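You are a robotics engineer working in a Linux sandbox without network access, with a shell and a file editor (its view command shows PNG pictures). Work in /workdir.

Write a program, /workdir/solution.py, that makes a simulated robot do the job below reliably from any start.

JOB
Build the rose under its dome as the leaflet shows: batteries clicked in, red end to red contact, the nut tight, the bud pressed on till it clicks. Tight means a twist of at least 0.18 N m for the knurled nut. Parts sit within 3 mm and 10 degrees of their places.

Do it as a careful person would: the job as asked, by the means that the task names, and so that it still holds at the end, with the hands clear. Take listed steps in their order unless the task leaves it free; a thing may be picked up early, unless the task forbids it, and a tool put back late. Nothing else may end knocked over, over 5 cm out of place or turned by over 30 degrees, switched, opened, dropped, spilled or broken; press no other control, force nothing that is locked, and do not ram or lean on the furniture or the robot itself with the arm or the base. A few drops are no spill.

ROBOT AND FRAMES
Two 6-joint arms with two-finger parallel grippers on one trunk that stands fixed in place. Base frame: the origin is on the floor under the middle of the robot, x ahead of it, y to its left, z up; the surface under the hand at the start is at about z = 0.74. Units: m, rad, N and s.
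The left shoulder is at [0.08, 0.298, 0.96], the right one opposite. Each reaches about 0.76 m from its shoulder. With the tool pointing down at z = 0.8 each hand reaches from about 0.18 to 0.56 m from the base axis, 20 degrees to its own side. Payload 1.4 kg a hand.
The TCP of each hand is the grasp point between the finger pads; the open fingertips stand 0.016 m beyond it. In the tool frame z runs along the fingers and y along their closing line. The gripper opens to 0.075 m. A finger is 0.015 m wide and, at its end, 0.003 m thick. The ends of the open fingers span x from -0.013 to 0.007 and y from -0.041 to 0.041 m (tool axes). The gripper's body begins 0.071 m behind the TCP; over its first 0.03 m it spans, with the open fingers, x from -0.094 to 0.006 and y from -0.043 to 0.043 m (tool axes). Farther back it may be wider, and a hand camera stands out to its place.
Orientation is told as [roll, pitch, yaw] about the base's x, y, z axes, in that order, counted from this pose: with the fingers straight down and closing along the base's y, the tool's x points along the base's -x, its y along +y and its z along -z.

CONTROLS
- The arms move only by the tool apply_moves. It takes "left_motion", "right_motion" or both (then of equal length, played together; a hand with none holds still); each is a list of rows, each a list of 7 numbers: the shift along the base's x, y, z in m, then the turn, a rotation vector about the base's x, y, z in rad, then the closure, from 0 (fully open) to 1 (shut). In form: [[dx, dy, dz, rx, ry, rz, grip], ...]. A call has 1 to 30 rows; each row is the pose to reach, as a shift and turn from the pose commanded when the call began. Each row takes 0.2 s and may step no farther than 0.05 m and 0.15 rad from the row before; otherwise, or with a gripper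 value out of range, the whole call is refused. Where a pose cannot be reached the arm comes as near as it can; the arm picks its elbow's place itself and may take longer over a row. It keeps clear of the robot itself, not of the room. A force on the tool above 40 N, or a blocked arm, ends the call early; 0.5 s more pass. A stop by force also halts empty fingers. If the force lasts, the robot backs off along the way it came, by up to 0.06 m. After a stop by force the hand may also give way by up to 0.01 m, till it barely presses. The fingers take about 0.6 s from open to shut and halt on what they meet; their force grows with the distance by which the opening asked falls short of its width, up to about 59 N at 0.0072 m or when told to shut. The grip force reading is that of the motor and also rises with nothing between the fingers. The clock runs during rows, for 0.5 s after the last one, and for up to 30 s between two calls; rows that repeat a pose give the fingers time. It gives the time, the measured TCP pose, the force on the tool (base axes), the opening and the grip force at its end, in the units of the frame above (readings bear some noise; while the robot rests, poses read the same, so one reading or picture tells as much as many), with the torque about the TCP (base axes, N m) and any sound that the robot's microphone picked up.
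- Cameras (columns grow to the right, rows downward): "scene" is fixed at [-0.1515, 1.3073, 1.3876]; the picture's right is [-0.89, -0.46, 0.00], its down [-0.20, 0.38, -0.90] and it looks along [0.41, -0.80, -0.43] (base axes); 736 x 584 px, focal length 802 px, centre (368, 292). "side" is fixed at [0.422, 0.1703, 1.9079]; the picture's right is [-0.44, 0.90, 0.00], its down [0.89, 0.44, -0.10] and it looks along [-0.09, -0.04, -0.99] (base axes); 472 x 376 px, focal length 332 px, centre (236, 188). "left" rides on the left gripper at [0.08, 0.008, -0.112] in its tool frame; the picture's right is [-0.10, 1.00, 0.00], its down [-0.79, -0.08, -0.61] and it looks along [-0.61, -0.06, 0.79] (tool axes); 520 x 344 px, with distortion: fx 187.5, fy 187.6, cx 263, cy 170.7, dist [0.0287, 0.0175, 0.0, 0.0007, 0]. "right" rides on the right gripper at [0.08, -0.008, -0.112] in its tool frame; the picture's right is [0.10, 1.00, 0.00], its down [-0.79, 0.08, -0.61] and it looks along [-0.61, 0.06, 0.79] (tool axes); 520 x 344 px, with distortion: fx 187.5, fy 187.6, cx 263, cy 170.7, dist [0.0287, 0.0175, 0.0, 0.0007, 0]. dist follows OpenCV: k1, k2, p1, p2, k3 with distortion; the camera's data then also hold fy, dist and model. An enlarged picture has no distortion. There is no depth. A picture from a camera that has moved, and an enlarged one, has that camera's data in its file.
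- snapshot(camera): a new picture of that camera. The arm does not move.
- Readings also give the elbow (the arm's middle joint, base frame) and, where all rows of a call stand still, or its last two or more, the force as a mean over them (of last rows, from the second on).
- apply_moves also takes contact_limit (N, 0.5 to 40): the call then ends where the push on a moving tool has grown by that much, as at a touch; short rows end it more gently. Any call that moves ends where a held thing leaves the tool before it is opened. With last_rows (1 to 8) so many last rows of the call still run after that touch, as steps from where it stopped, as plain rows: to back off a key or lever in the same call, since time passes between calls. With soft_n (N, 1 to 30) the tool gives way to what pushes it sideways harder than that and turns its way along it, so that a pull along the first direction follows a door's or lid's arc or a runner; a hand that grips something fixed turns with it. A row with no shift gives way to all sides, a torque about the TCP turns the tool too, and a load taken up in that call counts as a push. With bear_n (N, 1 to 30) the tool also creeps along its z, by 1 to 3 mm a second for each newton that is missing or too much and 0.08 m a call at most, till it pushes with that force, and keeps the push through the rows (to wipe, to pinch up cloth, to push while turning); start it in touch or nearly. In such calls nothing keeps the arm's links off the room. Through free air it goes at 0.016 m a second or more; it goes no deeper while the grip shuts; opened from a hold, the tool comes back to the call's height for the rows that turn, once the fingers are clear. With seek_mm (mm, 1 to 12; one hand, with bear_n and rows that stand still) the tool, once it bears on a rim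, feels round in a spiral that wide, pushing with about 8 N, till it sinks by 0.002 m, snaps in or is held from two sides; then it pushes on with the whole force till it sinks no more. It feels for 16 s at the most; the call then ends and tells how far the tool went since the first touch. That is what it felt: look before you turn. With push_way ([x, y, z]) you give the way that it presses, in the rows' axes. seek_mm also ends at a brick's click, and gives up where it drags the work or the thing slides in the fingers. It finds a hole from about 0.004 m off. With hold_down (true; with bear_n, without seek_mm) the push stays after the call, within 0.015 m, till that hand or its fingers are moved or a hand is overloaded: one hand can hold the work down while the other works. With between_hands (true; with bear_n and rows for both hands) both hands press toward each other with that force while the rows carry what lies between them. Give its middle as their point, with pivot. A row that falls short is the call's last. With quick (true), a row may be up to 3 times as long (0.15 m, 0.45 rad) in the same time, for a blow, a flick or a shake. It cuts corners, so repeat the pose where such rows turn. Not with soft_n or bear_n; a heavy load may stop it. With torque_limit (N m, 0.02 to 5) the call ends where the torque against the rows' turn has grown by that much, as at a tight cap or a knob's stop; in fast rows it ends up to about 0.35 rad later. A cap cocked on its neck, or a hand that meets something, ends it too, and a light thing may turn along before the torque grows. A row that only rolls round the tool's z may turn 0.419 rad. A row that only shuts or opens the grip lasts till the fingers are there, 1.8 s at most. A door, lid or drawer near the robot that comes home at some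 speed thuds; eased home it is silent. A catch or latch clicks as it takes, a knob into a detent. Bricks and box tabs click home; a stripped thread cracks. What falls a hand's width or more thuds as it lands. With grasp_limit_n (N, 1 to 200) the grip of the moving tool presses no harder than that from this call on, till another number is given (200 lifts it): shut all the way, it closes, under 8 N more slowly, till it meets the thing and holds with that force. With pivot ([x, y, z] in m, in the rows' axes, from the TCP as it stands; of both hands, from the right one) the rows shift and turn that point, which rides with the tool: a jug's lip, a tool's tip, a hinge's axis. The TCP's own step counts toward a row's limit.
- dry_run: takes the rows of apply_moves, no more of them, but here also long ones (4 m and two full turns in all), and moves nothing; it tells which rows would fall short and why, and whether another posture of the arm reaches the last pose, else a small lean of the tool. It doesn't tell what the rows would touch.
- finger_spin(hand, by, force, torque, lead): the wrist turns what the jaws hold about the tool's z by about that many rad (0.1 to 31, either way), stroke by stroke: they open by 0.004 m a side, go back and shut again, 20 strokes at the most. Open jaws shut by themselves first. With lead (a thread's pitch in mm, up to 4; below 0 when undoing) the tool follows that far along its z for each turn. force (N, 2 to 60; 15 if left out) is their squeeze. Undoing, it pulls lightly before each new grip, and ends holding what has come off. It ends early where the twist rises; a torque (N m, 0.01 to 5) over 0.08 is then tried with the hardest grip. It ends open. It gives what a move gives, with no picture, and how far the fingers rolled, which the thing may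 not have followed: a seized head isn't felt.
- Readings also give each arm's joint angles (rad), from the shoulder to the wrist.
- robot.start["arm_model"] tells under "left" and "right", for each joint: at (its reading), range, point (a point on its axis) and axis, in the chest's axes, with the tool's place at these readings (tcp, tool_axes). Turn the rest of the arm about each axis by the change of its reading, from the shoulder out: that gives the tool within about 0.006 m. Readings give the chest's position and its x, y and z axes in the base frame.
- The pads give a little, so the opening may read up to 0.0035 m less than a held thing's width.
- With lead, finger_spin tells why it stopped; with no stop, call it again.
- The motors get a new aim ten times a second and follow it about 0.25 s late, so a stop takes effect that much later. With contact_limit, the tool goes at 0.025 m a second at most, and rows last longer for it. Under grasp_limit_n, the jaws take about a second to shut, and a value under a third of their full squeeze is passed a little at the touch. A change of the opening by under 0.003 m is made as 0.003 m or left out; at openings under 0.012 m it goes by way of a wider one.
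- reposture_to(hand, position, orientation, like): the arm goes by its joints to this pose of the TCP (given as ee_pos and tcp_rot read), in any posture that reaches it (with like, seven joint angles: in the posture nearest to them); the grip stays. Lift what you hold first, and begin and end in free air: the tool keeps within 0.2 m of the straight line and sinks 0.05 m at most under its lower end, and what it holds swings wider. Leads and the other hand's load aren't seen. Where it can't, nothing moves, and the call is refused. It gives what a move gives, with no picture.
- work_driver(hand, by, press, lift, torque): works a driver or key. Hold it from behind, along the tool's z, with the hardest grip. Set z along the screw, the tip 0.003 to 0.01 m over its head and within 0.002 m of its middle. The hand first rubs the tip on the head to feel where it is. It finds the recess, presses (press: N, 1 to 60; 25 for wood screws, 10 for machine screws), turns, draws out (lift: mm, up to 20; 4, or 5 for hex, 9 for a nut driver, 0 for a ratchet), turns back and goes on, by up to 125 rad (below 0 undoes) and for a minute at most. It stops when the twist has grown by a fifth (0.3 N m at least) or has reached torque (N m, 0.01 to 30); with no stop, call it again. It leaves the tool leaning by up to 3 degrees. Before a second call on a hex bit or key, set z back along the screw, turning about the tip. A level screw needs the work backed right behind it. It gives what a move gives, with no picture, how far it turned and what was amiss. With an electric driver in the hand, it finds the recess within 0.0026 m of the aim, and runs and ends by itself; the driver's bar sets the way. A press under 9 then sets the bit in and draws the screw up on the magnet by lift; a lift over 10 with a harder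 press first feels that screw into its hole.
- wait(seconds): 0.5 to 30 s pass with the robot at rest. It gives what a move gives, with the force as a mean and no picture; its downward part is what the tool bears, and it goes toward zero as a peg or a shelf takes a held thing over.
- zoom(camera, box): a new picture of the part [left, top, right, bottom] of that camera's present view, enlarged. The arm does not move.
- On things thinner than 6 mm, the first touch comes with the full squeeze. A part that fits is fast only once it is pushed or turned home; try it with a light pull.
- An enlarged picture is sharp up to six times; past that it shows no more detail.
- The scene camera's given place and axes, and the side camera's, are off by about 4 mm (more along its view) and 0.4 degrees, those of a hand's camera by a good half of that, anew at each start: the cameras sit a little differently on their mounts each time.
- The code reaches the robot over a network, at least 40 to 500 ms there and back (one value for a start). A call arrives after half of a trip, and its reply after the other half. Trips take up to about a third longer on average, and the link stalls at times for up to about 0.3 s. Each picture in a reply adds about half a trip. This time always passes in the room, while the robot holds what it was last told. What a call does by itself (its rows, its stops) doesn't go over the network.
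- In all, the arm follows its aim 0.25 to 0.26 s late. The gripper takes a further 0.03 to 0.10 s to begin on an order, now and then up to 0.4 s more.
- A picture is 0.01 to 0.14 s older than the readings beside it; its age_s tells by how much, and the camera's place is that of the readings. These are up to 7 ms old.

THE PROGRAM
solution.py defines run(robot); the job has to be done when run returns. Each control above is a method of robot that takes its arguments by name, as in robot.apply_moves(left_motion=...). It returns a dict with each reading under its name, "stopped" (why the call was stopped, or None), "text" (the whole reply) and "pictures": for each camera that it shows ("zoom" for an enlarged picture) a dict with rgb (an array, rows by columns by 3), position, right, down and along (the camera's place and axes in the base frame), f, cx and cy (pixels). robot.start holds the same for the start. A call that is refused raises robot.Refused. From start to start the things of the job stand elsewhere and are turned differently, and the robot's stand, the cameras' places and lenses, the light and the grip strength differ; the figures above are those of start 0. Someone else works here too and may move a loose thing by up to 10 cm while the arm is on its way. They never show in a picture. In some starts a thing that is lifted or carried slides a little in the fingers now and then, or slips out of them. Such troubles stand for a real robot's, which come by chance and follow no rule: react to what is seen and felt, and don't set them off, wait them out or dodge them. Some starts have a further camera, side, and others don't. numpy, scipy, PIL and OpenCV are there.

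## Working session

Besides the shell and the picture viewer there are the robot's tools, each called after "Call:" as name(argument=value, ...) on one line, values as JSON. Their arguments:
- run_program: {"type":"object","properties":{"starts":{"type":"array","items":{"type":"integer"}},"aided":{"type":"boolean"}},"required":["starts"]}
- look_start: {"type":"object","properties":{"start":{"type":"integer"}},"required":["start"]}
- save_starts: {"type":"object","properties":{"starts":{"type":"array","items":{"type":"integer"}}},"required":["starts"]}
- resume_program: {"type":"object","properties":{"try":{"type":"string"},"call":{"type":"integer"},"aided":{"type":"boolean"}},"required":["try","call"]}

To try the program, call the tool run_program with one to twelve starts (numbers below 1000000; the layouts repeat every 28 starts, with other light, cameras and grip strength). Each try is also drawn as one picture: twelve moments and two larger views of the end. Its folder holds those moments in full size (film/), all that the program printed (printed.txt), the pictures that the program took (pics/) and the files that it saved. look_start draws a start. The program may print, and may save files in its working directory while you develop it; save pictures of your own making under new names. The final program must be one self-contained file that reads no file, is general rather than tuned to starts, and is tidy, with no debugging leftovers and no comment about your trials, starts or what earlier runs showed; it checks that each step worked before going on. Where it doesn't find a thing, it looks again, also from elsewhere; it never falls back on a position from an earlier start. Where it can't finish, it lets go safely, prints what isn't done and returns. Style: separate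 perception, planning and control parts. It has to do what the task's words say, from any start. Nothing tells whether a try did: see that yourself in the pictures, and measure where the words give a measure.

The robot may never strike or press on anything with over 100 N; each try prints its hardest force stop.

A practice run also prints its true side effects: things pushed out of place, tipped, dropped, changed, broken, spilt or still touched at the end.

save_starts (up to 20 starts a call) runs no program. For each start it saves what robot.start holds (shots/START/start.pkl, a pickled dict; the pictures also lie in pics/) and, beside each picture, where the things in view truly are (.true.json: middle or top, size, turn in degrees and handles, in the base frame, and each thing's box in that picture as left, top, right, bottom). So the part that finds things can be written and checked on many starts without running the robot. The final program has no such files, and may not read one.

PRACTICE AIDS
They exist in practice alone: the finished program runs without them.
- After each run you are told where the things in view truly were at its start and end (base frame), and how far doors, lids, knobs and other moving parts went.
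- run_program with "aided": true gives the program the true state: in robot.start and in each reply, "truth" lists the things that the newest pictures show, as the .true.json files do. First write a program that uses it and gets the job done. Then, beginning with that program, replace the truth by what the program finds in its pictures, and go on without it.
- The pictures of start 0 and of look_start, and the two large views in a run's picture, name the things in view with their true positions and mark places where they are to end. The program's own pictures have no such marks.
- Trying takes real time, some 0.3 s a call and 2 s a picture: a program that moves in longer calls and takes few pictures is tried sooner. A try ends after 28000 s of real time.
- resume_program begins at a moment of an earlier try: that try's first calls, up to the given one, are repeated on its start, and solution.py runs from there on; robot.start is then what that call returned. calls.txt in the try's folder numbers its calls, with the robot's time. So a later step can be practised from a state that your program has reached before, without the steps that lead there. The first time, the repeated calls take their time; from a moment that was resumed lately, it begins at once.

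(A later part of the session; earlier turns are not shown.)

```bash
cd /workdir && cat src/planner.py src/grasps.py src/leaflet.py
```

```text
import heapq
from functools import lru_cache
import numpy as np
from scipy.spatial.transform import Rotation
from geometry import *
from kinematics import *
from shapes import *
from collision import *
from grasps import *
from bench import *

# ----------------------------------------------------------------------------
# Choosing hands and grasps: straight to the seat, by way of the other hand, or by way of the table.
# ----------------------------------------------------------------------------
PARKED = np.array([-0.4, -0.55, 1.6, 1.3, np.pi / 2, 0])
LIFT = 0.035
HANDOVER_COST, STAGING_COST = 2.5, 4.0
OTHER = {"left": "right", "right": "left"}
MEETINGS = np.array([pose(place, matrix) for place in [(0.36, 0, 0.88), (0.42, 0.1, 0.88), (0.42, -0.1, 0.88), (0.4, 0, 0.97)]
                     for matrix in Rotation.random(1200, 0).as_matrix()])


def strain(model, tools, slack=0.06):
    """How awkward each tool pose is for the arm; endless if it leaves the joints less than this slack."""
    joints = model.solve(tools)
    room = np.minimum(joints - JOINT_LOW, JOINT_HIGH - joints)
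    room[..., 2] = np.minimum(room[..., 2], joints[..., 2] - FOREARM_BEND - 0.2)
    cost = 5 * (np.clip(0.4 - room, 0, None) ** 2).sum(-1) + 0.7 * (1 + tools[..., 2, 2])
    return np.where(model.slack(joints) > slack, cost, np.inf)


def cheapest(entries):
    """The best result among (lower bound, function) entries; each function gives something with a cost, or None."""
    best = None
    for bound, settle in sorted(entries, key=lambda entry: entry[0]):
        if bound >= (best.cost - 0.03 if best else np.inf):
            break
        result = settle()
        if result and (best is None or result.cost < best.cost):
            best = result
    return best


def lowest(bounds, settle, most):
    """As cheapest, for an array of bounds and a function of their index."""
    order = np.argsort(bounds, axis=None)[:most]
    return cheapest((bounds.flat[flat], lambda flat=flat: settle(*np.unravel_index(flat, bounds.shape))) for flat in order)


class Move:
    """A hand's pose at a part, with the opening on the way in or out, and the height at which it lets go."""

    def __init__(self, hand, grasp, part, opening, cost, release=0.0):
        self.hand, self.grasp, self.part, self.opening, self.cost, self.release = hand, grasp, part, opening, cost, release

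    @property
    def tool(self):
        return self.part @ self.grasp.pose

    def dearer(self, extra):
        return Move(self.hand, self.grasp, self.part, self.opening, self.cost + extra, self.release)


class Choices:
    """The costs of these grasps on a part at any of these poses; bounds are by reach alone."""

    def __init__(self, model, obstacles, parts, grasps, slack):
        self.model, self.obstacles, self.parts, self.grasps, self.slack = model, obstacles, parts, grasps, slack
        self.known = {}

    def reach(self, *ways):
        return np.max([strain(self.model, tools, self.slack) for tools in ways], 0)

    def tightness(self, tools, width):
        """The cost of the least clearance at these poses."""
        balls = arm_balls(self.model, self.model.solve(np.array(tools)), width)
        room = table_room(balls).min() + 0.5 * MM
        for posture in balls:
            if not room > 1.2 * MM:
                return np.inf
            room = min(room, self.obstacles.room(posture, 4 * MM))
        return 0.2 * (4 - room / MM) if room > 1.2 * MM else np.inf

    def best(self, index):
        if index not in self.known:
            self.known[index] = cheapest(
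                (bounds.min(), lambda rank=rank, bounds=bounds: lowest(bounds, lambda turn: self.settle(index, turn, rank), 6))
                for rank, bounds in enumerate(self.bounds[index].reshape(len(self.parts), -1).T))
        return self.known[index]

    @property
    def least(self):
        return self.bounds.reshape(len(self.grasps), -1).min(1)


def tips_over_table(tools, widths):
    """Whether the fingers and the palm stay over the table, for tool poses by grasp."""
    corners = np.vstack([finger_rings(0)[[0, 2, -1]].reshape(-1, 3) * MM, [(0.093, 0.013, -0.1), (0.007, 0.02, -0.062)]])
    heights = (tools[..., 2, [0, 2]] @ corners[:, [0, 2]].T - abs(tools[..., 2, 1:2]) * (corners[:, 1] + widths[:, None, None] / 2))
    return heights.min(-1) + tools[..., 2, 3] > TABLE_HEIGHT + 0.9 * MM


class Picks(Choices):
    def __init__(self, model, obstacles, parts, grasps, slack):
        super().__init__(model, obstacles, parts, grasps, slack)
        tools = parts @ np.array([grasp.pose for grasp in grasps])[:, None]
        self.bounds = self.reach(tools, backed(tools, STANDOFF), shifted(tools, LIFT * UP / 2))
        self.bounds += np.array([grasp.cost + 1.5 * grasp.passes for grasp in grasps])[:, None]
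        self.bounds[~tips_over_table(tools, np.array([grasp.openings[-1] for grasp in grasps]))] = np.inf

    def settle(self, index, turn, _):
        grasp, moves = self.grasps[index], []
        tool = self.parts[turn] @ grasp.pose
        shut = self.tightness([tool, shifted(tool, LIFT * UP / 2)], grasp.width + 2 * MM)
        for rank, opening in enumerate(grasp.openings if shut < np.inf else ()):
            if grasp.fits(opening):
                cost = max(shut, self.tightness([backed(tool, back) for back in (0, 0.015, STANDOFF)], opening)) + 0.25 * rank
                moves.append(Move(self.model.hand, grasp, self.parts[turn], opening, self.bounds[index, turn] + cost))
                if cost <= shut + 0.25 * (rank + 1):
                    break
        return min((move for move in moves if move.cost < np.inf), key=lambda move: move.cost, default=None)


class Places(Choices):
    """The part comes straight down from the entry height and is let go at one of the release heights."""

    def __init__(self, model, obstacles, parts, grasps, slack, entry, releases):
        super().__init__(model, obstacles, parts, grasps, slack)
        self.entry, self.releases = entry, releases
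        tools = parts @ np.array([grasp.settled for grasp in grasps])[:, None]
        top = self.reach(shifted(tools, entry * UP)) / 2
        lowered = [shifted(tools, release * UP) for release in releases]
        self.bounds = np.stack([np.maximum(top, self.reach(low, backed(low, 0.03))) + 0.3 * rank
                                for rank, low in enumerate(lowered)], -1)
        self.bounds[~tips_over_table(tools, np.array([grasp.width for grasp in grasps])) & (releases[-1] < 5 * MM)] = np.inf

    def settle(self, index, turn, rank):
        grasp, release = self.grasps[index], self.releases[rank]
        tool = shifted(self.parts[turn] @ grasp.settled, release * UP)
        for opening in (grasp.width + 7 * MM, grasp.width + 3 * MM):
            cost = self.tightness([backed(tool, back) for back in (0, 0.012, 0.03)], opening)
            if cost < np.inf:
                break
        if cost < np.inf:
            cost = max(cost, self.tightness([shifted(tool, share * (self.entry - release) * UP) for share in (0.1, 0.4, 1)],
                                            grasp.width))
        cost += self.bounds[index, turn, rank]
        return Move(self.model.hand, grasp, self.parts[turn], opening, cost, release) if cost < np.inf else None


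@lru_cache(64)
def hand_surface(width):
    return Obstacles([hand_balls(width)[:, :3]])


class Planner:
    """Plans for one part and one step, on the bench as it is now."""

    def __init__(self, models, bench, thing, step):
        self.models, self.bench, self.thing, self.kind, self.step = models, bench, thing, thing.kind, step
        self.shapes = [other.shape for other in bench.things if other is not thing]
        self.obstacles = {hand: Obstacles.of(self.shapes, arm_balls(models[OTHER[hand]], PARKED, 0.04, fine=False)[:, :3])
                          for hand in HANDS}
        self.grasps = grasps_of(self.kind)
        self.seats = bench.of(BASE)[0].pose @ step.seat @ self.kind.turns
        self.places = {hand: self.seating(hand, self.grasps, 0.1) for hand in HANDS}
        self.handovers = {}

    def seating(self, hand, grasps, slack):
        places = Places(self.models[hand], self.obstacles[hand], self.seats, grasps, slack, self.step.entry, self.step.releases)
        places.bounds[[not grasp.places for grasp in grasps]] = np.inf
        return places

    def seat(self, hand, held):
        """How this hand puts the part that it holds in its seat, or None."""
        return self.seating(hand, [held], 0.03).best(0)

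    def meeting(self, giver, held, taken):
        """The part's pose at which the two hands can both hold it."""
        taker = OTHER[giver]
        giving, taking = MEETINGS @ held.settled, MEETINGS @ taken.pose
        bounds = strain(self.models[giver], giving) + strain(self.models[taker], taking)
        bounds += (strain(self.models[giver], backed(giving, 0.03)) + strain(self.models[taker], backed(taking, STANDOFF))) / 9

        def settle(index):
            balls = [arm_balls(self.models[hand], self.models[hand].solve(tool), 0.02, fine=False)
                     for hand, tool in ((giver, giving[index]), (taker, backed(taking[index], STANDOFF)))]
            room = min(self.obstacles[giver].room(balls[0]), self.obstacles[taker].room(balls[1]), *map(table_room, balls),
                       Obstacles([balls[0][:, :3]]).room(balls[1]))
            return Move(taker, taken, MEETINGS[index], taken.openings[0], bounds[index] / 2) if room > 0.02 else None

        return lowest(bounds, settle, 25)

    def handover(self, giver, held):
        """How the other hand takes the part over so that it can seat it, or None."""
        places = self.places[OTHER[giver]]

        def settle(index):
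            taken = self.grasps[index]
            between_hands = inverse(held.settled) @ taken.pose
            coming = moved(np.array([backed(between_hands, back) for back in (0, 0.02)]), hand_balls(round(taken.openings[0], 3)))
            room = hand_surface(round(held.width + 4 * MM, 3)).room(coming, 0.02).min()
            place = room > 8 * MM and taken.fits(taken.openings[0]) and places.best(index)
            meeting = place and self.meeting(giver, held, taken)
            return meeting and meeting.dearer(place.cost + taken.cost + 30 * (0.02 - room))

        key = (giver, held.settled.tobytes())
        if key not in self.handovers:
            bounds = places.least + [grasp.cost if grasp.passes or held.passes else np.inf for grasp in self.grasps]
            self.handovers[key] = lowest(bounds + 0.4, settle, 40)
        return self.handovers[key]

    def onward(self, hand):
        """For each grasp, a lower bound of what it costs to seat the part straight away, and by the other hand."""
        passing = self.places[OTHER[hand]].least[[grasp.passes for grasp in self.grasps]].min(initial=np.inf)
        return self.places[hand].least, np.array([np.inf if grasp.passes else HANDOVER_COST + 1 + passing
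                                                  for grasp in self.grasps])

    def pick(self, part, staging=True):
        """The best way to pick the part up from this pose, with all that follows counted in, or None."""
        entries = []
        for hand in HANDS:
            picks = Picks(self.models[hand], self.obstacles[hand], part @ self.kind.turns, self.grasps, 0.05)
            direct, passed = self.onward(hand)
            ways = [(direct, lambda index, hand=hand: self.places[hand].best(index), 0),
                    (passed, lambda index, hand=hand: self.handover(hand, self.grasps[index]), HANDOVER_COST)]
            if staging:
                ways.append((self.put_down_bounds(hand) + STAGING_COST + 2 * HANDOVER_COST * (self.kind is PETAL),
                             None, STAGING_COST))
            for bounds, sequel, extra in ways:
                def settle(index, picks=picks, sequel=sequel, extra=extra, bounds=bounds):
                    move = picks.best(index)
                    if move and not sequel:
                        return move.dearer(bounds[index])
                    after = move and sequel(index)
                    return after and move.dearer(after.cost + extra)

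                totals = picks.least + bounds
                entries += [(totals[index], lambda index=index, settle=settle: settle(index))
                            for index in np.argsort(totals)[:120] if totals[index] < np.inf]
        return cheapest(entries)

    def rest_poses(self, spots):
        return np.array([pose(spot) @ at(yaw=yaw) @ rest @ pose(-self.kind.mesh.middle * (1, 1, 0))
                         for spot in spots for rest in self.kind.rests
                         for yaw in (range(0, 360, 20) if abs(rest[2, 2]) < 0.99 else range(0, 90, 30))])

    def put_down_bounds(self, hand):
        """For each grasp, how well the hand could set the part down at rest before itself."""
        parts = self.rest_poses([(0.42, 0.05 * self.models[hand].chain.side, TABLE_HEIGHT)])
        parts = (parts[:, None] @ self.kind.turns[::max(1, len(self.kind.turns) // 12)]).reshape(-1, 4, 4)
        least = Places(self.models[hand], None, parts, self.grasps, 0.05, LIFT, np.array([2 * MM])).least
        return np.minimum(least, 3)

    def free_spots(self, count=10):
        """Bare places on the table, as wide apart and as roomy as may be."""
        spots = np.stack(np.meshgrid(np.arange(0.24, 0.6, 0.015), np.arange(-0.35, 0.35, 0.015), [TABLE_HEIGHT]), -1).reshape(-1, 3)
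        ground = np.vstack([surface(*shape)[::3] for shape in self.shapes]) * (1, 1, 0)
        room = cKDTree(ground).query(spots * (1, 1, 0))[0]
        room = np.minimum(room, [cv2.pointPolygonTest(self.bench.corners, spot[:2], True) - 0.01 for spot in spots])
        worth = np.minimum(room - self.kind.mesh.radius, 0.04)
        worth = np.where(worth > 5 * MM, worth + 0.06 - 0.1 * np.linalg.norm(spots[:, :2] - (0.4, 0), axis=1), 0)
        chosen = []
        while len(chosen) < count and worth.max() > 0:
            chosen.append(spots[worth.argmax()])
            worth[np.linalg.norm(spots - chosen[-1], axis=1) < 0.06] = 0
        return chosen

    def stage(self, hand, held):
        """How this hand sets the part down so that it can be seated from there, or None."""
        parts, turns = self.rest_poses(self.free_spots()), self.kind.turns
        laid = (parts[:, None] @ turns).reshape(-1, 4, 4)
        downs = Places(self.models[hand], self.obstacles[hand], laid, [held], 0.03, LIFT, np.array([2 * MM]))
        down_bounds = downs.bounds.reshape(len(parts), len(turns))
        onward = np.full(len(parts), np.inf)
        for taker in HANDS:
            costs = np.minimum(*self.onward(taker)) + [grasp.cost for grasp in self.grasps]
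            chosen = [index for index in np.argsort(costs)[:4000 // len(turns) ** 2 + 12] if costs[index] < np.inf]
            if chosen:
                picks = Picks(self.models[taker], None, laid, [self.grasps[index] for index in chosen], 0.15)
                costs = costs[chosen] - [self.grasps[index].cost for index in chosen]
                onward = np.minimum(onward, (picks.bounds + costs[:, None]).min(0).reshape(len(parts), -1).min(1))

        def settle(index):
            down = lowest(down_bounds[index], lambda turn: downs.settle(0, index * len(turns) + turn, 0), 5)
            after = down and self.pick(parts[index], staging=False)
            return after and down.dearer(after.cost)

        return lowest(down_bounds.min(1) + onward + 0.5, settle, 12)
from functools import lru_cache
import itertools
import numpy as np
from geometry import *
from shapes import *
from robotshape import *
from collision import *

# ----------------------------------------------------------------------------
# Ways to hold each kind of part.
# ----------------------------------------------------------------------------
STANDOFF = 0.045


def backed(tools, distance):
    """Tool poses drawn back along their fingers."""
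    return tools @ pose(-distance * UP)


class Grasp:
    """A tool pose in the part's frame; settled is where it is once the part has swivelled into line with the pads."""

    def __init__(self, kind, transform, width, cost=0.0, settled=None, gaps=(7, 4.5, 2.8), places=True, passes=False):
        self.kind, self.pose, self.width, self.cost = kind, transform, width, cost
        self.settled = transform if settled is None else settled
        self.places, self.passes = places, passes
        self.openings = [min(width + 2 * gap * MM, FULL_OPENING) for gap in gaps]

    @lru_cache(4096)
    def fits(self, opening):
        """Whether the fingers get round the part at this opening, and shut on it where they should."""
        part = own_surface(self.kind)
        coming = moved(np.array([backed(self.pose, back) for back in (0, 0.01, 0.025)]), hand_balls(round(opening, 3)))
        shut = moved(self.settled, hand_balls(round(self.width + 3 * MM, 3)))
        return part.room(coming, 2 * MM).min() > 1.5 * MM and part.room(shut, 2 * MM) > 0.6 * MM


@lru_cache
def own_surface(kind):
    return Obstacles([surface(kind.mesh, np.eye(4))])


def pinch(centre, closing, approach, depth):
    """The tool pose with the fingertips this many millimetres beyond a point."""
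    return pose(np.asarray(centre) * MM, frame(approach, closing)) @ at(0.45 * depth - 0.9, 0, depth - FINGERTIP / MM)


def across_axis(kind, width, places, tilts, yaws=(0,), **options):
    """Pinches across the part's axis; places are (height, depth) in order of merit, tilt 0 comes from the top."""
    return [Grasp(kind, at(yaw=yaw) @ at(z=height, pitch=tilt) @ pinch((0, 0, 0), Y_AXIS, -UP, depth), width * MM,
                  0.15 * rank, **options)
            for (rank, (height, depth)), tilt, yaw in itertools.product(enumerate(places), tilts, yaws)]


def tab_pinches():
    """A petal is light and swivels into line when its tab is pinched askew."""
    grasps = []
    for straight in across_axis(PETAL, 4, [(-6, 4), (-6, 2.2)], range(-180, 180, 15), (0, 180)):
        for twist, roll in itertools.product(range(-30, 31, 15), (-18, 0, 18)):
            askew = at(z=13) @ at(yaw=twist, roll=roll) @ at(z=-13)
            grasps.append(Grasp(PETAL, straight.pose @ askew, 4 * MM, straight.cost + (twist / 35) ** 2 + (roll / 25) ** 2,
                                straight.pose, (8, 5.5, 3.5), places=False))
    return grasps


def edge_pinches():
    """Across a petal's whole width."""
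    edge = petal_wall(0.7, 1.0)
    straight = [Grasp(PETAL, at(edge[0], 0, edge[2]) @ at(yaw=yaw, pitch=tilt) @ pinch((0, 0, 0), Y_AXIS, -UP, depth),
                      44 * MM, 1.2 + 0.2 * (depth < 4), places=False)
                for yaw in (0, 180) for tilt in range(-180, 180, 15) for depth in (5, 2.5)]
    return straight


def wall_pinches():
    grasps = []
    for across, slant, side in itertools.product((0, -0.3, 0.3, -0.6, 0.6), range(-80, 81, 20), (1, -1)):
        centre, higher, beside = petal_wall(np.array([0.75, 0.76, 0.75]), np.array([0, 0, 0.01]) + across)
        normal = unit(np.cross(beside - centre, higher - centre))
        approach = rotation(normal * slant * DEG) @ (np.cross(normal, np.cross(normal, UP)))
        grasps.append(Grasp(PETAL, pinch(centre, side * normal, approach, 4), 3.5 * MM,
                            0.3 * abs(across) + 0.3 * (slant / 80) ** 2, gaps=(6, 4), passes=True))
    return grasps


def blade_pinches():
    slope = at(35, 0, 20, pitch=-10)
    return [Grasp(LEAF, slope @ at(yaw=yaw) @ pinch((0, 0, 0), side * UP, -X_AXIS, 5), 4 * MM, 1.0, passes=True)
            for yaw in range(-100, 101, 20) for side in (1, -1)]


@lru_cache
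def grasps_of(kind):
    every, upper = range(-180, 180, 15), range(-120, 121, 12)
    sideways = [tilt * side for tilt in range(30, 151, 12) for side in (1, -1)]
    return {
        BATTERY: lambda: across_axis(kind, 14, [(0, 4.5), (0, 3.2), (0, 2)], sideways),
        COVER: lambda: across_axis(kind, 32, [(10.5, 5), (12, 5), (14, 5)], range(-60, 61, 10)),
        NUT: lambda: across_axis(kind, 31, [(6.5, 5), (8, 5), (9.5, 5), (10, 4)], every),
        STEM: lambda: across_axis(kind, 6, [(70, 9), (90, 8), (70, 3)], upper),
        LEAF: lambda: blade_pinches() + across_axis(kind, 14, [(7, 4.5), (10, 4.5), (12.5, 4)], every,
                                                    [yaw + side for yaw in range(-45, 46, 15) for side in (0, 180)]),
        CALYX: lambda: across_axis(kind, 39, [(14, 6), (17, 5)], every, range(0, 90, 15)),
        PETAL: lambda: tab_pinches() + edge_pinches() + wall_pinches(),
        LARGE_RING: lambda: across_axis(kind, 53, [(29, 6), (32, 4)], upper, gaps=(7, 4.5)),
        SMALL_RING: lambda: across_axis(kind, 36, [(25, 6), (28, 4)], upper, gaps=(7, 4.5)),
        BUD: lambda: across_axis(kind, 17, [(21, 5), (23, 3.5), (25, 3)], upper),
        DOME: lambda: across_axis(kind, 23.6, [(175, 9)], range(-90, 91, 10), gaps=(10, 7)),
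    }[kind]()
import numpy as np
from geometry import *
from shapes import *

# ----------------------------------------------------------------------------
# The steps of the leaflet.
# ----------------------------------------------------------------------------


class Step:
    """A part's seat in the base's frame, and heights over the seat, given in millimetres.

    At the mouth the part first meets what takes it; at each of the releases it may be let go.
    """

    def __init__(self, name, kind, seat, mouth, releases=(0,)):
        self.name, self.kind, self.seat = name, kind, seat
        self.mouth, self.releases = mouth * MM, np.array(releases) * MM
        self.entry = max(self.mouth + 20 * MM, 50 * MM - seat[2, 3])


STEM_TOP = 139


def on_stem(name, kind, height, yaw=0):
    mouth = STEM_TOP - height
    return Step(name, kind, at(z=height, yaw=yaw), mouth, np.linspace(0, mouth - 20, 4))


STEPS = [
    *[Step("battery", BATTERY, at(0, y, BATTERY_HEIGHT, pitch=90), 12) for y in (-BATTERY_SIDE, BATTERY_SIDE)],
    Step("cover", COVER, at(z=30), 24, (0, 8)),
    Step("nut", NUT, at(z=44), 10),
    Step("stem", STEM, at(z=27), 27),
    on_stem("front leaf", LEAF, 54, -90),
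    on_stem("left leaf", LEAF, 68, 180),
    on_stem("right leaf", LEAF, 82),
    on_stem("calyx", CALYX, 96),
    *[Step("petal", PETAL, at(yaw=yaw) @ at(PETAL_CIRCLE, 0, 115), 12) for yaw in (0, 90, 180, 270)],
    Step("large ring", LARGE_RING, at(z=115), 24, (0, 4, 8, 13)),
    Step("small ring", SMALL_RING, at(z=123.5), 15.5, (0, 4, 8)),
    Step("bud", BUD, at(z=132), 7),
    Step("dome", DOME, at(z=30), 137),
]
```

```bash
cd /workdir && cat src/shapes.py src/bench.py dev/devjob.py dev/harness.py dev/looks.py dev/layouts.py
```

```text
import numpy as np
from geometry import *
from meshes import *

# ----------------------------------------------------------------------------
# The shapes of the kit's parts and of the things on the bench, in millimetres.
# Each stands on z = 0 with its axis along z, as it does in the finished rose.
# ----------------------------------------------------------------------------
TABLE_HEIGHT = 0.74
BATTERY_SIDE, BATTERY_HEIGHT = 29, 21
PETAL_CIRCLE = 13


def at(x=0, y=0, z=0, yaw=0, pitch=0, roll=0):
    """A pose from millimetres and degrees."""
    return pose(np.array([x, y, z]) * MM, rotation(UP * yaw * DEG) @ rotation(Y_AXIS * pitch * DEG)
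                @ rotation(X_AXIS * roll * DEG))


def rod(radius, low, high, colour, square=False):
    return lathe([(0, low), (radius, low), (radius, high), (0, high)], colour, 8 if square else 12,
                 square=range(4) if square else ())


def base_shape():
    """The label faces -y and the red contacts stand on the +x side."""
    solids = [lathe([(0, 0), (76, 0), (76, 28), (73, 36), (64.5, 36), (64.5, 30), (52, 30), (52, 10), (0, 10)], BROWN, 48),
              lathe([(0, 10), (8, 10), (8, 53), (7, 54), (3.25, 54), (3.25, 27), (0, 27)], BRASS, 24, square=(4, 5))]
    for y in (-BATTERY_SIDE, BATTERY_SIDE):
        for x, colour in ((16, RED), (-16, WHITE)):
            solids.append(block((x - 2.9, y - 7.4, 10), (x + 2.9, y + 7.4, 14), DARK))
            solids += [block((x - 2.9, y + 7.4 * way, 10), (x + 2.9, y + 10.3 * way, 21.3), DARK) for way in (1, -1)]
            solids.append(block((26.3 * np.sign(x), y - 3.8, 10), (28.1 * np.sign(x), y + 3.8, 26), colour))
    return Mesh(*solids)


def battery_shape():
    """Centred on its middle, the red end up."""
    return Mesh(lathe([(0, -25), (7, -25), (7, 8.8), (7, 23.7), (2.6, 23.7), (2.6, 25.2), (0, 25.2)],
                      [DARK, DARK, RED, RED, WHITE, WHITE], 20))


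def stem_shape():
    return Mesh(lathe([(0, 0), (2.4, 0), (3, 0.8), (3, 105), (2.44, 106), (0, 106)], GREEN, 8, square=range(6)),
                lathe([(0, 105), (2.5, 105), (2.5, 110.4), (1.5, 112), (0, 112)], GREEN, 16))


def leaf_shape():
    """The blade points along +x."""
    x = np.array([8.6, 11.8, 14.9, 18.5, 21.5, 24.9, 27.8, 29.4, 31.2, 34.5, 37.6, 40.8, 44.1, 47.2, 50.1])
    half = np.array([0.5, 2.9, 6.5, 11.3, 12.1, 14.8, 13.6, 14, 14.6, 12, 11.5, 8.2, 6.4, 3.3, 0.9])
    u = (x - x[0]) / np.ptp(x)
    z = 8.63 + 8.58 * u + 4 * u * (1 - u) * (3.28 + 2.06 * u)
    blade = np.stack([np.stack([x, side * half, z + 0.28 * abs(side) * half], 1) for side in (-1, 0, 1)], 1)
    collar = lathe([(3.25, 0), (6.1, 0), (7, 0.9), (7, 13.1), (6.1, 14), (3.25, 14)], GREEN, 24, True, (0, 5))
    return Mesh(collar, sheet(blade, 1.16, GREEN), rod(1.3, 6, 9.6, GREEN).at(at(z=8.5, pitch=90)))


def calyx_shape():
    cup = lathe([(3.25, 0), (7.1, 0), (7, 2), (16.4, 6.6), (19.5, 11), (19.5, 19), (3.25, 19)], GREEN, 32, True, (0, 6))
    holes = [block((PETAL_CIRCLE - 2.25, -2.25, 18), (PETAL_CIRCLE + 2.25, 2.25, 19.02), DARK).at(at(yaw=90 * k))
             for k in range(4)]
    return Mesh(cup, *holes)


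def petal_wall(up, across):
    """Points of a petal's wall for shares up (0 to 1) and across (-1 to 1); the tab's root is the origin."""
    t = up * (1 - 0.23 * across ** 2 - 0.02 * across ** 4)
    radius = 14.86 + 13.59 * t ** 0.72 + 4 * t * (1 - t) * (11.64 - 3.86 * t) + 14.28 * t ** 6
    angle = np.interp(up, [0, 0.1, 0.2, 0.3, 0.4, 1], [10.3, 24, 32.3, 37.2, 39.5, 39.8]) * across * DEG
    return np.stack([radius * np.cos(angle) - PETAL_CIRCLE, radius * np.sin(angle), 0.68 + 39.56 * t], -1)


def petal_shape():
    """The flower's outside is +x."""
    wall = petal_wall(np.linspace(0, 1, 11)[:, None], np.linspace(-1, 1, 9))
    tab = lathe([(0, -12), (1.1, -12), (2, -11.1), (2, 1.5), (0, 1.5)], RED, 8, square=range(5))
    return Mesh(sheet(wall, 1.33, RED), tab)


def ring_shape(lobes, height, radius, half_angle, bulge, overlap):
    across = np.linspace(-1, 1, 7)
    t = np.linspace(0, 1, 7)[:, None] ** 1.3 * (1 - 0.2 * across ** 2)
    out = (7.5 + (radius - 7.5) * np.sin(t * np.pi / 2) + 4 * t * (1 - t) * bulge * (1.85 - 1.7 * t)
           + across * (overlap + (1 - overlap) * t))
    angle = half_angle * DEG * across
    wall = np.stack([out * np.cos(angle), out * np.sin(angle), 3.7 + (height - 3.7) * t], -1)
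    hub = lathe([(4.47, 0), (7.5, 0), (7.5, 8.5), (4.47, 8.5)], RED, 16, True)
    return Mesh(hub, *[sheet(wall, 1, RED).at(at(yaw=360 * k / lobes)) for k in range(lobes)])


def dome_shape():
    crown = [(61 * np.cos(t), 112 + 48 * np.sin(t)) for t in np.linspace(0, np.pi / 2, 8)]
    knob = [(0, 159.2), (10.8, 159.2), (6.8, 162.9), (6.8, 167), (11.8, 170), (11.8, 180), (9.3, 182), (0, 182)]
    return Mesh(lathe([(61, 0)] + crown, GLASS, 40), lathe(knob, BRASS, 24))


def far_board_shape():
    return Mesh(block((-55, -135, 0), (55, 135, 16), WOOD), *[rod(4, 15, 28, WOOD).at(at(-30, y)) for y in (-10, 90)])


def near_board_shape():
    pegs = [(-30, -47.5, 3, 26), (-30, 37.5, 3, 26), (-30, 122.5, 3, 26), (30, 57.5, 3, 21), (30, -52.5, 2.2, 18)]
    return Mesh(block((-55, -137.5, 0), (55, 137.5, 12), WOOD),
                *[rod(half, 11, top, WOOD, True).at(at(x, y)) for x, y, half, top in pegs])


def cradle_shape():
    return Mesh(block((-40, -35, 0), (40, 35, 8), WOOD),
                *[block((x - 1.5, y - 3, 7), (x + 1.5, y + 3, 15.5), WOOD) for x in (-31, -13, 13, 31) for y in (-16, 16)])


def tray_shape():
    corners = np.array([(-1, -1, 0), (1, -1, 0), (1, 1, 0), (-1, 1, 0)])
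    return Mesh(capped([corners * (48 - inset, 58.5 - inset, 0) + (0, 0, z)
                        for inset, z in ((0, 0), (0, 23), (2.5, 23), (2.5, 3))], RED))


def leaflet_shape():
    """The stand with a margin round it; the sheet's lower edge lies along y and leans back toward +x."""
    section = [(-6, 0), (-6, 4), (150, 275), (175, 275), (200, 0)]
    return Mesh(capped([[(x, y, z) for x, z in section] for y in (-235, 235)], WHITE))


class Kind:
    """A sort of thing: its shape, its main colour, its symmetry about z (0 for round) and how it tends to lie."""

    def __init__(self, name, mesh, colour, symmetry=1, rests=((0, 0),), count=1):
        self.name, self.mesh, self.colour, self.symmetry, self.count = name, mesh, colour, symmetry, count
        self.rests = [at(pitch=pitch) @ at(yaw=spin) for pitch, spin in rests]
        for rest in self.rests:
            rest[2, 3] = -apply(rest, mesh.points)[:, 2].min()
        count = symmetry if 0 < symmetry < 5 and symmetry != 3 else 24
        self.turns = np.array([at(yaw=360 * k / count) for k in range(count)])

    def unrest(self, transform):
        """The angle by which a pose leans from the nearest way in which this kind tends to lie."""
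        if self.symmetry == 1:
            return min(np.arccos(np.clip(rest[2, :3] @ transform[2, :3], -1, 1)) for rest in self.rests)
        return min(abs(np.arccos(rest[2, 2]) - np.arccos(np.clip(transform[2, 2], -1, 1))) for rest in self.rests)


BASE = Kind("base", base_shape(), BROWN)
BATTERY = Kind("battery", battery_shape(), RED, 0, [(90, 0)], 2)
COVER = Kind("cover", Mesh(lathe([(8.6, 0), (56, 0), (56, 4), (17, 4), (15, 14), (8.6, 14)], GREEN, 40, True)), GREEN, 0)
NUT = Kind("nut", Mesh(lathe([(8.4, 0), (15.5, 0), (15.5, 8.4), (14.5, 9.4), (8.4, 9.4)], BRASS, 32, True)), BRASS, 0)
STEM = Kind("stem", stem_shape(), GREEN, 4)
LEAF = Kind("leaf", leaf_shape(), GREEN, 1, [(21, 0), (23.5, 28), (23.5, -28)], 3)
CALYX = Kind("calyx", calyx_shape(), GREEN, 4)
PETAL = Kind("petal", petal_shape(), RED, 1, [(65.5, 9), (65.5, -9)], 4)
LARGE_RING = Kind("large ring", ring_shape(5, 40, 25.5, 46.1, 2.95, 0.26), RED, 5)
SMALL_RING = Kind("small ring", ring_shape(3, 35, 17.5, 76.8, 1.45, 0.09), RED, 3)
BUD = Kind("bud", Mesh(lathe([(0, 7), (2.6, 7), (2.6, 0.8), (3.4, 0), (6.2, 0), (6.9, 6), (8.5, 14), (8.5, 25.7),
                              (4, 34), (0, 34)], PINK, 20)), PINK, 0, [(90, 0), (0, 0)])
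DOME = Kind("dome", dome_shape(), BRASS, 0)
FAR_BOARD = Kind("far board", far_board_shape(), WOOD)
NEAR_BOARD = Kind("near board", near_board_shape(), WOOD)
CRADLE = Kind("cradle", cradle_shape(), WOOD, 2)
TRAY = Kind("tray", tray_shape(), RED, 2)
LEAFLET = Kind("leaflet", leaflet_shape(), WHITE)
import itertools
import cv2
import numpy as np
from geometry import *
from shapes import *
from fitting import *
from spotting import *

# ----------------------------------------------------------------------------
# What lies where on the bench.
# ----------------------------------------------------------------------------
BENCH_LOW, BENCH_HIGH = (0.14, -0.76), (0.88, 0.92)
ROUND, SLIGHT, ANY = [0], np.arange(-45, 46, 3) * DEG, np.arange(0, 180, 5) * DEG
# kind, its colours, the height at which they are looked for, the yaws to try
FLAT_THINGS = [(BASE, [BROWN, DARK, BRASS], 22, ROUND), (COVER, [GREEN], 4, ROUND), (TRAY, [RED], 12, ANY),
               (NEAR_BOARD, [WOOD], 12, SLIGHT), (FAR_BOARD, [WOOD], 12, SLIGHT), (CRADLE, [WOOD], 12, ANY)]
SMALL_PARTS = {RED: [BATTERY, PETAL, LARGE_RING, SMALL_RING], GREEN: [LEAF, CALYX], PINK: [BUD], BRASS: [NUT]}
PART_HEIGHTS = [4, 12, 22, 34]
SURE = 0.66


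class Thing:
    """Something on the bench, in a hand or on another thing; agreement is how well pictures bore its outline out."""

    def __init__(self, kind, transform, agreement=1.0):
        self.kind, self.holder, self.local, self.agreement = kind, None, transform, agreement

    @property
    def pose(self):
        return self.local if self.holder is None else self.holder.pose @ self.local

    @pose.setter
    def pose(self, transform):
        self.local = transform if self.holder is None else inverse(self.holder.pose) @ transform

    def put_on(self, holder, transform):
        self.holder = holder
        self.pose = transform

    @property
    def shape(self):
        return self.kind.mesh, self.pose

    @property
    def points(self):
        return apply(self.pose, self.kind.mesh.points)

    @property
    def middle(self):
        return apply(self.pose, self.kind.mesh.middle)


def upright_link(transform):
    return Link(transform, spread([10 * MM, 10 * MM, 0.2 * MM], [1e-3, 1e-3, 10 * DEG]))


class Bench:
    """The table top and the things found on it."""

    def __init__(self):
        self.things, self.corners = [], None

    def of(self, kind):
        return [thing for thing in self.things if thing.kind is kind]

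    def lacks(self, kind):
        return len(self.of(kind)) < kind.count

    def scenery(self, spot, *without):
        """The shapes that may hide, or show behind, something at this spot."""
        return [thing.shape for thing in self.things if thing not in without
                and np.linalg.norm(thing.middle - spot) < thing.kind.mesh.radius + 0.15]

    def free_cells(self, chart, kinds):
        """The cells over the table that nothing of these kinds covers."""
        free = chart.under(self.corners)
        for thing in self.things:
            if thing.kind in kinds:
                free &= ~chart.under(thing.points, 16 * MM if thing.kind is TRAY else 4 * MM)
        return free

    def find_table(self, chart):
        bare = cv2.morphologyEx(np.uint8(chart.shares([TABLE], [0]) > 0.5), cv2.MORPH_OPEN, np.ones((3, 3), np.uint8))
        _, labels, sizes, _ = cv2.connectedComponentsWithStats(bare)
        cells = chart.grid[labels == 1 + sizes[1:, cv2.CC_STAT_AREA].argmax()]
        self.corners = cv2.convexHull(np.float32(cells[:, :2]))[:, 0]

    def find_leaflet(self, features, views):
        """The leaning plane that holds most of the picture features, and the white stretch of it."""
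        features = features[(features[:, 2] > TABLE_HEIGHT + 0.03) & (abs(features[:, 1]) < 0.65)]
        planes = np.array([at(yaw=yaw, pitch=30) for yaw in range(-60, 61)])
        depths = planes[:, :3, 0] @ (features - TABLE_HEIGHT * UP).T
        counts = (abs(depths[:, :, None] - depths[:, None]) < 4 * MM).sum(2)
        if counts.max(initial=0) >= 10:
            index, point = np.unravel_index(counts.argmax(), counts.shape)
            heading = at(yaw=index - 60)
            edge = pose(TABLE_HEIGHT * UP) @ heading @ pose([depths[index, point] / np.cos(30 * DEG), 0, 0])
            along = np.arange(-1, 1, 5 * MM)
            sheet_points = np.stack(np.meshgrid([0], along, np.arange(0.01, 0.29, 0.01)), -1)[:, 0]
            white = votes(views, apply(edge @ at(pitch=30), sheet_points))[..., WHITE].mean(1)
            middle = along[np.convolve(white, np.ones(86), "same").argmax()]
            self.things.append(Thing(LEAFLET, edge @ pose([0, middle, 0])))

    def find_flat_things(self, chart):
        """Gives the pose of the table that these things stand on, against where it should be."""
        found = []
        for kind, colours, height, yaws in FLAT_THINGS:
            if self.lacks(kind):
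                shares = chart.shares(colours, [height]) * self.free_cells(chart, [thing.kind for thing in self.things])
                transform, score = chart.footprint(kind, shares, yaws)
                if score > 0.3:
                    found.append(Thing(kind, transform))
                    self.things.append(found[-1])
        boards = self.of(NEAR_BOARD) + self.of(FAR_BOARD)
        for board, transform in zip(boards, sorted((board.pose for board in boards), key=lambda pose: pose[0, 3])):
            board.pose = transform
        centre = pose([0.45, 0, TABLE_HEIGHT])
        table = Link(centre, spread([1e-5, 1e-5, 5 * MM], [0.01, 0.01, 1e-5]))
        chains = {thing: [table, upright_link(inverse(centre) @ thing.pose)] for thing in found}
        Fit([(view, thing.kind.mesh, links) for thing, links in chains.items()
             for view in best_views(chart.views, thing.middle, thing.kind.mesh.radius / 2, 7)],
            lambda view: view.robot).solve([9 * MM, 5 * MM, 2.5 * MM, 1.5 * MM])
        for thing, links in chains.items():
            thing.pose = centre @ links[1].pose
        return table.pose @ inverse(centre)

    def find_tall_things(self, chart):
        """The dome is told by its knob, and the stem by its top."""
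        for kind, heights, foot in ((DOME, [174], 0), (STEM, [60, 90], 3)):
            if self.lacks(kind):
                shares = np.mean([chart.shares([kind.colour], [height]) for height in heights], 0)
                spot, share = chart.peak(cv2.GaussianBlur(shares, (0, 0), 0.7) * self.free_cells(chart, [LEAFLET, BASE, COVER]))
                top = spot + heights[-1] * MM * UP
                views = best_views(chart.views, top, 0.03, 7)
                links = [upright_link(pose(spot + foot * MM * UP))]
                fit = Fit([(view, kind.mesh, links) for view in views], lambda view: self.scenery(spot) + view.robot)
                if share > 0.2 and fit.solve([5 * MM, 2.5 * MM, 1.5 * MM]).agreement(links[0])[0] > 0.2:
                    self.things.append(Thing(kind, links[0].pose))

    def identify(self, spot, kinds, views):
        """The thing of one of these kinds that suits this spot best, or None."""
        scenery = self.scenery(spot)
        views = best_views(views, spot + 15 * MM * UP, 0.04, 6, scenery)
        guesses = {kind: likely_poses(kind, spot, views, scenery) for kind in kinds if len(views) >= 2}
        tried = []
        for count in (3, 10):
            for kind, poses in guesses.items():
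                for guess in itertools.islice(poses, count):
                    transform, agreement = fit_part(kind, guess, views, scenery)
                    agreement -= 40 * max(0, hovering(kind, transform, scenery) - 2.5 * MM)
                    agreement -= 0.04 * min(kind.unrest(transform), 2.5)
                    tried.append(Thing(kind, grounded(kind, transform), agreement))
            tried.sort(key=lambda thing: -thing.agreement)
            if not tried or tried[0].agreement > SURE:
                break
            guesses = {thing.kind: guesses[thing.kind] for thing in tried[:5]}
        print(spot[:2], [(t.kind.name, round(float(t.agreement), 2)) for t in tried[:5]])
        return tried[0] if tried and tried[0].agreement > 0.42 else None

    def find_small_parts(self, chart):
        for colour, kinds in SMALL_PARTS.items():
            shares = cv2.GaussianBlur(chart.shares([colour], PART_HEIGHTS), (0, 0), 1)
            untried = np.ones(shares.shape, bool)
            while any(map(self.lacks, kinds)):
                rest = shares * self.free_cells(chart, [LEAFLET, BASE, COVER, TRAY, STEM, *kinds])
                spot, share = chart.peak(rest * untried * (cv2.blur(rest, (3, 3)) > 0.75 * rest))
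                if share < 0.3:
                    break
                untried &= ~chart.under(spot[None], 16 * MM)
                thing = self.identify(spot, list(filter(self.lacks, kinds)), chart.views)
                self.things += [thing] if thing else []
            for doubtful in [thing for thing in self.things if thing.kind in kinds and thing.agreement < SURE]:
                self.things.remove(doubtful)
                spot = np.r_[doubtful.middle[:2], TABLE_HEIGHT]
                self.things.append(self.identify(spot, list(filter(self.lacks, kinds)), chart.views) or doubtful)
"""dev: notes with overlays, checkpoints"""
from draw import *
import skills
from skills import *
from calibration import *
from cameras import *
from survey import *
STATE={'rig':None,'n':0,'dir':'.'}
os.makedirs('looks',exist_ok=True) if os.getcwd().startswith('/workdir/runs') else None
def fmt(x):
    if isinstance(x,np.ndarray): return str((x*1e3).round(1))
    if isinstance(x,(float,np.floating)): return '%.1f'%(x*1e3) if abs(x)<.3 else '%.1f'%x
    return str(x)
def show(look,title):
    ims=[]
    for v in {s[0]:0 for s in look.fit.sightings}:
        out=[o for o in look.fit.outlines if o.view is v]; k=480/v.size[0]
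        im=cv2.resize(v.rgb[:,:,::-1],None,fx=k,fy=k,interpolation=cv2.INTER_AREA); im=(255*(im/255.)**0.7).astype(np.uint8)
        for o in out:
            for p,m in zip(v.pixels(apply(o.placement(),o.points))[::2],o.matched[::2]): cv2.circle(im,tuple(np.round(((p+.5)*k-.5)*8).astype(int)),5,(255,255,0) if m>.5 else (255,0,255),-1,cv2.LINE_AA,3)
        im=np.ascontiguousarray(im[::-1,::-1] if v.camera in HANDS else im[30:-30]); cv2.putText(im,title,(3,14),0,.45,(0,0,0),3); cv2.putText(im,title,(3,14),0,.45,(255,255,255),1); ims.append(im)
    for i,im in enumerate(ims): cv2.imwrite(f"{STATE['dir']}/looks/{STATE['rig'].robot.n:04d}_{STATE['n']:03d}_{i}.jpg",im)
    STATE['n']+=1
def note(*words):
    rig=STATE['rig']; out=[]; look=None
    for w in words:
        if isinstance(w,Look): look=w
        elif isinstance(w,Thing) and look: L=look.links[w]; out.append(f'{w.kind.name} {look.agreement(w):.2f} d{fmt(difference(inverse(L.expected)@L.pose,np.eye(4)))}')
        else: out.append(fmt(w))
    if look: show(look,f'{rig.robot.n} '+' '.join(o.split(' d[')[0] for o in out))
    line=f"[{rig.robot.n} {rig.reply['t']:.0f}s] "+' '.join(out)
    with open(STATE['dir']+'/notes.txt','a') as f: f.write(' '.join(line.split())+'\n')
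skills.note=note
def save(obj,rig,name):
    robot=rig.robot; rig.robot=None; pickle.dump(obj,open(f'ck_{robot.n:04d}_{name}.pkl','wb')); rig.robot=robot
def restore(run,call): return pickle.load(open(glob.glob(f'{path_of(run)}/ck_{call:04d}_*')[0],'rb'))
def begin(robot):
    robot=Recorder(robot); cal=Calibration(); rig=Rig(robot,cal.arms); cams=Cameras(rig,cal); STATE['rig']=rig
    import bench as B; B.print=lambda *a:None
    b=first_look(rig,cams); H=Hands(rig,Sight(rig,cams,b),b); save(H,rig,'start'); return H
def resume(robot,run,call):
    H=restore(run,call); H.rig.robot=Recorder(robot,call); STATE['rig']=H.rig; return H
"""dev: record and replay"""
import sys; sys.path.insert(0,'/workdir/src')
import pickle,time,os,glob,cv2,traceback
import numpy as np
np.set_printoptions(precision=4,suppress=True,linewidth=200)
import copyreg,shapes,colours
copyreg.pickle(shapes.Kind,lambda k:k.name.upper().replace(' ','_'))
copyreg.pickle(colours.Palette,lambda p:(colours.Palette,(p.tint,)))
def strip(r): return {k:({c:{a:b for a,b in p.items() if a!='rgb'} for c,p in v.items()} if k=='pictures' else v) for k,v in r.items()}
class Recorder:
    def __init__(s,robot,first=0):
        s.r=robot; s.start=robot.start; s.Refused=robot.Refused; s.n=first; s.f=open('replies.pkl','wb'); pickle.dump((first,'start',{},strip(robot.start)),s.f)
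    def __getattr__(s,name):
        if name.startswith('__'): raise AttributeError(name)
        def call(**kw):
            try: r=getattr(s.r,name)(**kw)
            except s.Refused as e:
                s.n+=1; pickle.dump((s.n,name,kw,{'refused':str(e)}),s.f); s.f.flush(); raise
            s.n+=1; pickle.dump((s.n,name,kw,strip(r)),s.f); s.f.flush(); return r
        return call
def records(run):
    out=[]
    with open(f'{run}/replies.pkl','rb') as f:
        while True:
            try: out.append(pickle.load(f))
            except EOFError: return out
def path_of(run): return run if run.startswith('/') else sorted(glob.glob(f'/workdir/runs/{run}*'))[-1]
def picture_files(run,log):
    calls=[n for n,name,kw,r in log[1:] if r.get('pictures')]
    files=sorted((f for f in glob.glob(run+'/pics/*.png') if not os.path.basename(f).startswith('000_')),key=lambda f:int(os.path.basename(f).split('_')[0]))
    if len(files)!=len(calls): print('pictures',len(files),'calls',len(calls))
    return dict(zip(calls[::-1],files[::-1]))
class End(BaseException): pass
class Replay:
    class Refused(Exception): pass
    def __init__(s,run,after=None):
        s.run=path_of(run); s.log=records(s.run); s.files=picture_files(s.run,s.log); s.i=0 if after is None else after-s.log[0][0]; s.n=s.log[s.i][0]; s.start=s.full(s.log[s.i]); s.base=s.log[0][0]
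    def full(s,rec):
        n,name,kw,r=rec
        for c,p in (r.get('pictures') or {}).items():
            f=s.files.get(n,f'{s.run}/pics/000_{c}.png')
            if os.path.exists(f): r={**r,'pictures':{**r['pictures'],c:{**p,'rgb':cv2.imread(f)[:,:,::-1].copy()}}}
        return r
    def __getattr__(s,name):
        if name.startswith('__'): raise AttributeError(name)
        def call(**kw):
            s.i+=1
            if s.i>=len(s.log): raise End('end of record')
            rec=s.log[s.i]; s.n=rec[0]
            if rec[1]!=name or rec[2].get('camera')!=kw.get('camera'): raise End(f'call {rec[0]}: recorded {rec[1]} {rec[2].get("camera")}, asked {name} {kw.get("camera")}')
            if 'refused' in rec[3]: raise s.Refused(rec[3]['refused'])
            return s.full(rec)
        return call
"""looks.py RUN first last [cols]"""
from draw import *
r=path_of(sys.argv[1]); a,b=int(sys.argv[2]),int(sys.argv[3]); F=[f for f in sorted(glob.glob(r+'/looks/*.jpg')) if a<=int(os.path.basename(f)[:4])<=b]
print(len(F)); cv2.imwrite('/workdir/tmp/a.jpg',montage(F[:24],int(sys.argv[4]) if len(sys.argv)>4 else 4,None),[1,85])
"""cache survey results: tmp/lay/N.pkl = (bench, calibration arms, fixed)"""
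from t_det import *
os.makedirs('/workdir/tmp/lay',exist_ok=True)
import bench as B
if __name__=='__main__':
  B.print=lambda *a:None
  for run in sys.argv[1:]:
    n=int(run.split('start')[1]); robot=Replay(run); cal=Calibration(); rig=Rig(robot,cal.arms); cams=Cameras(rig,cal); t=time.time(); b=first_look(rig,cams)
    pickle.dump((b,cal.arms,cal.fixed),open(f'/workdir/tmp/lay/{n%28}.pkl','wb'))
    tr=truth(n); off=b.of(BASE)[0].middle-[x for x in tr if x['name']=='dome base'][0]['centre']; off[2]=0
    print(run,'%.0fs'%(time.time()-t),'lacks',[k.name for k in (BASE,BATTERY,COVER,NUT,STEM,LEAF,CALYX,PETAL,LARGE_RING,SMALL_RING,BUD,DOME,FAR_BOARD,NEAR_BOARD,CRADLE,TRAY,LEAFLET) if b.lacks(k)])
    for t in b.things:
        c=[x for x in tr if NAMES[x['name']] is t.kind]; tilt=np.arccos(min(1,t.pose[2,2]))/DEG; yaw=np.arctan2(t.pose[1,0],t.pose[0,0])/DEG
        if c: x=min(c,key=lambda x:np.linalg.norm(x['centre']-t.middle))
        if t.agreement<.55 or (c and (np.linalg.norm(t.middle-x['centre']-off)>.0055 or (t.kind is not BATTERY and abs(tilt-x['tilt'])>8) or (t.kind in(LEAF,PETAL,BASE) and abs(wrap(yaw-x['yaw'],360))>8))):
            print(f"   {t.kind.name} {t.agreement:.2f}",t.middle.round(3),'yaw %.0f tilt %.0f'%(yaw,tilt),(((t.middle-x['centre']-off)*1e3).round(),x['yaw'],x['tilt']) if c else '')
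```

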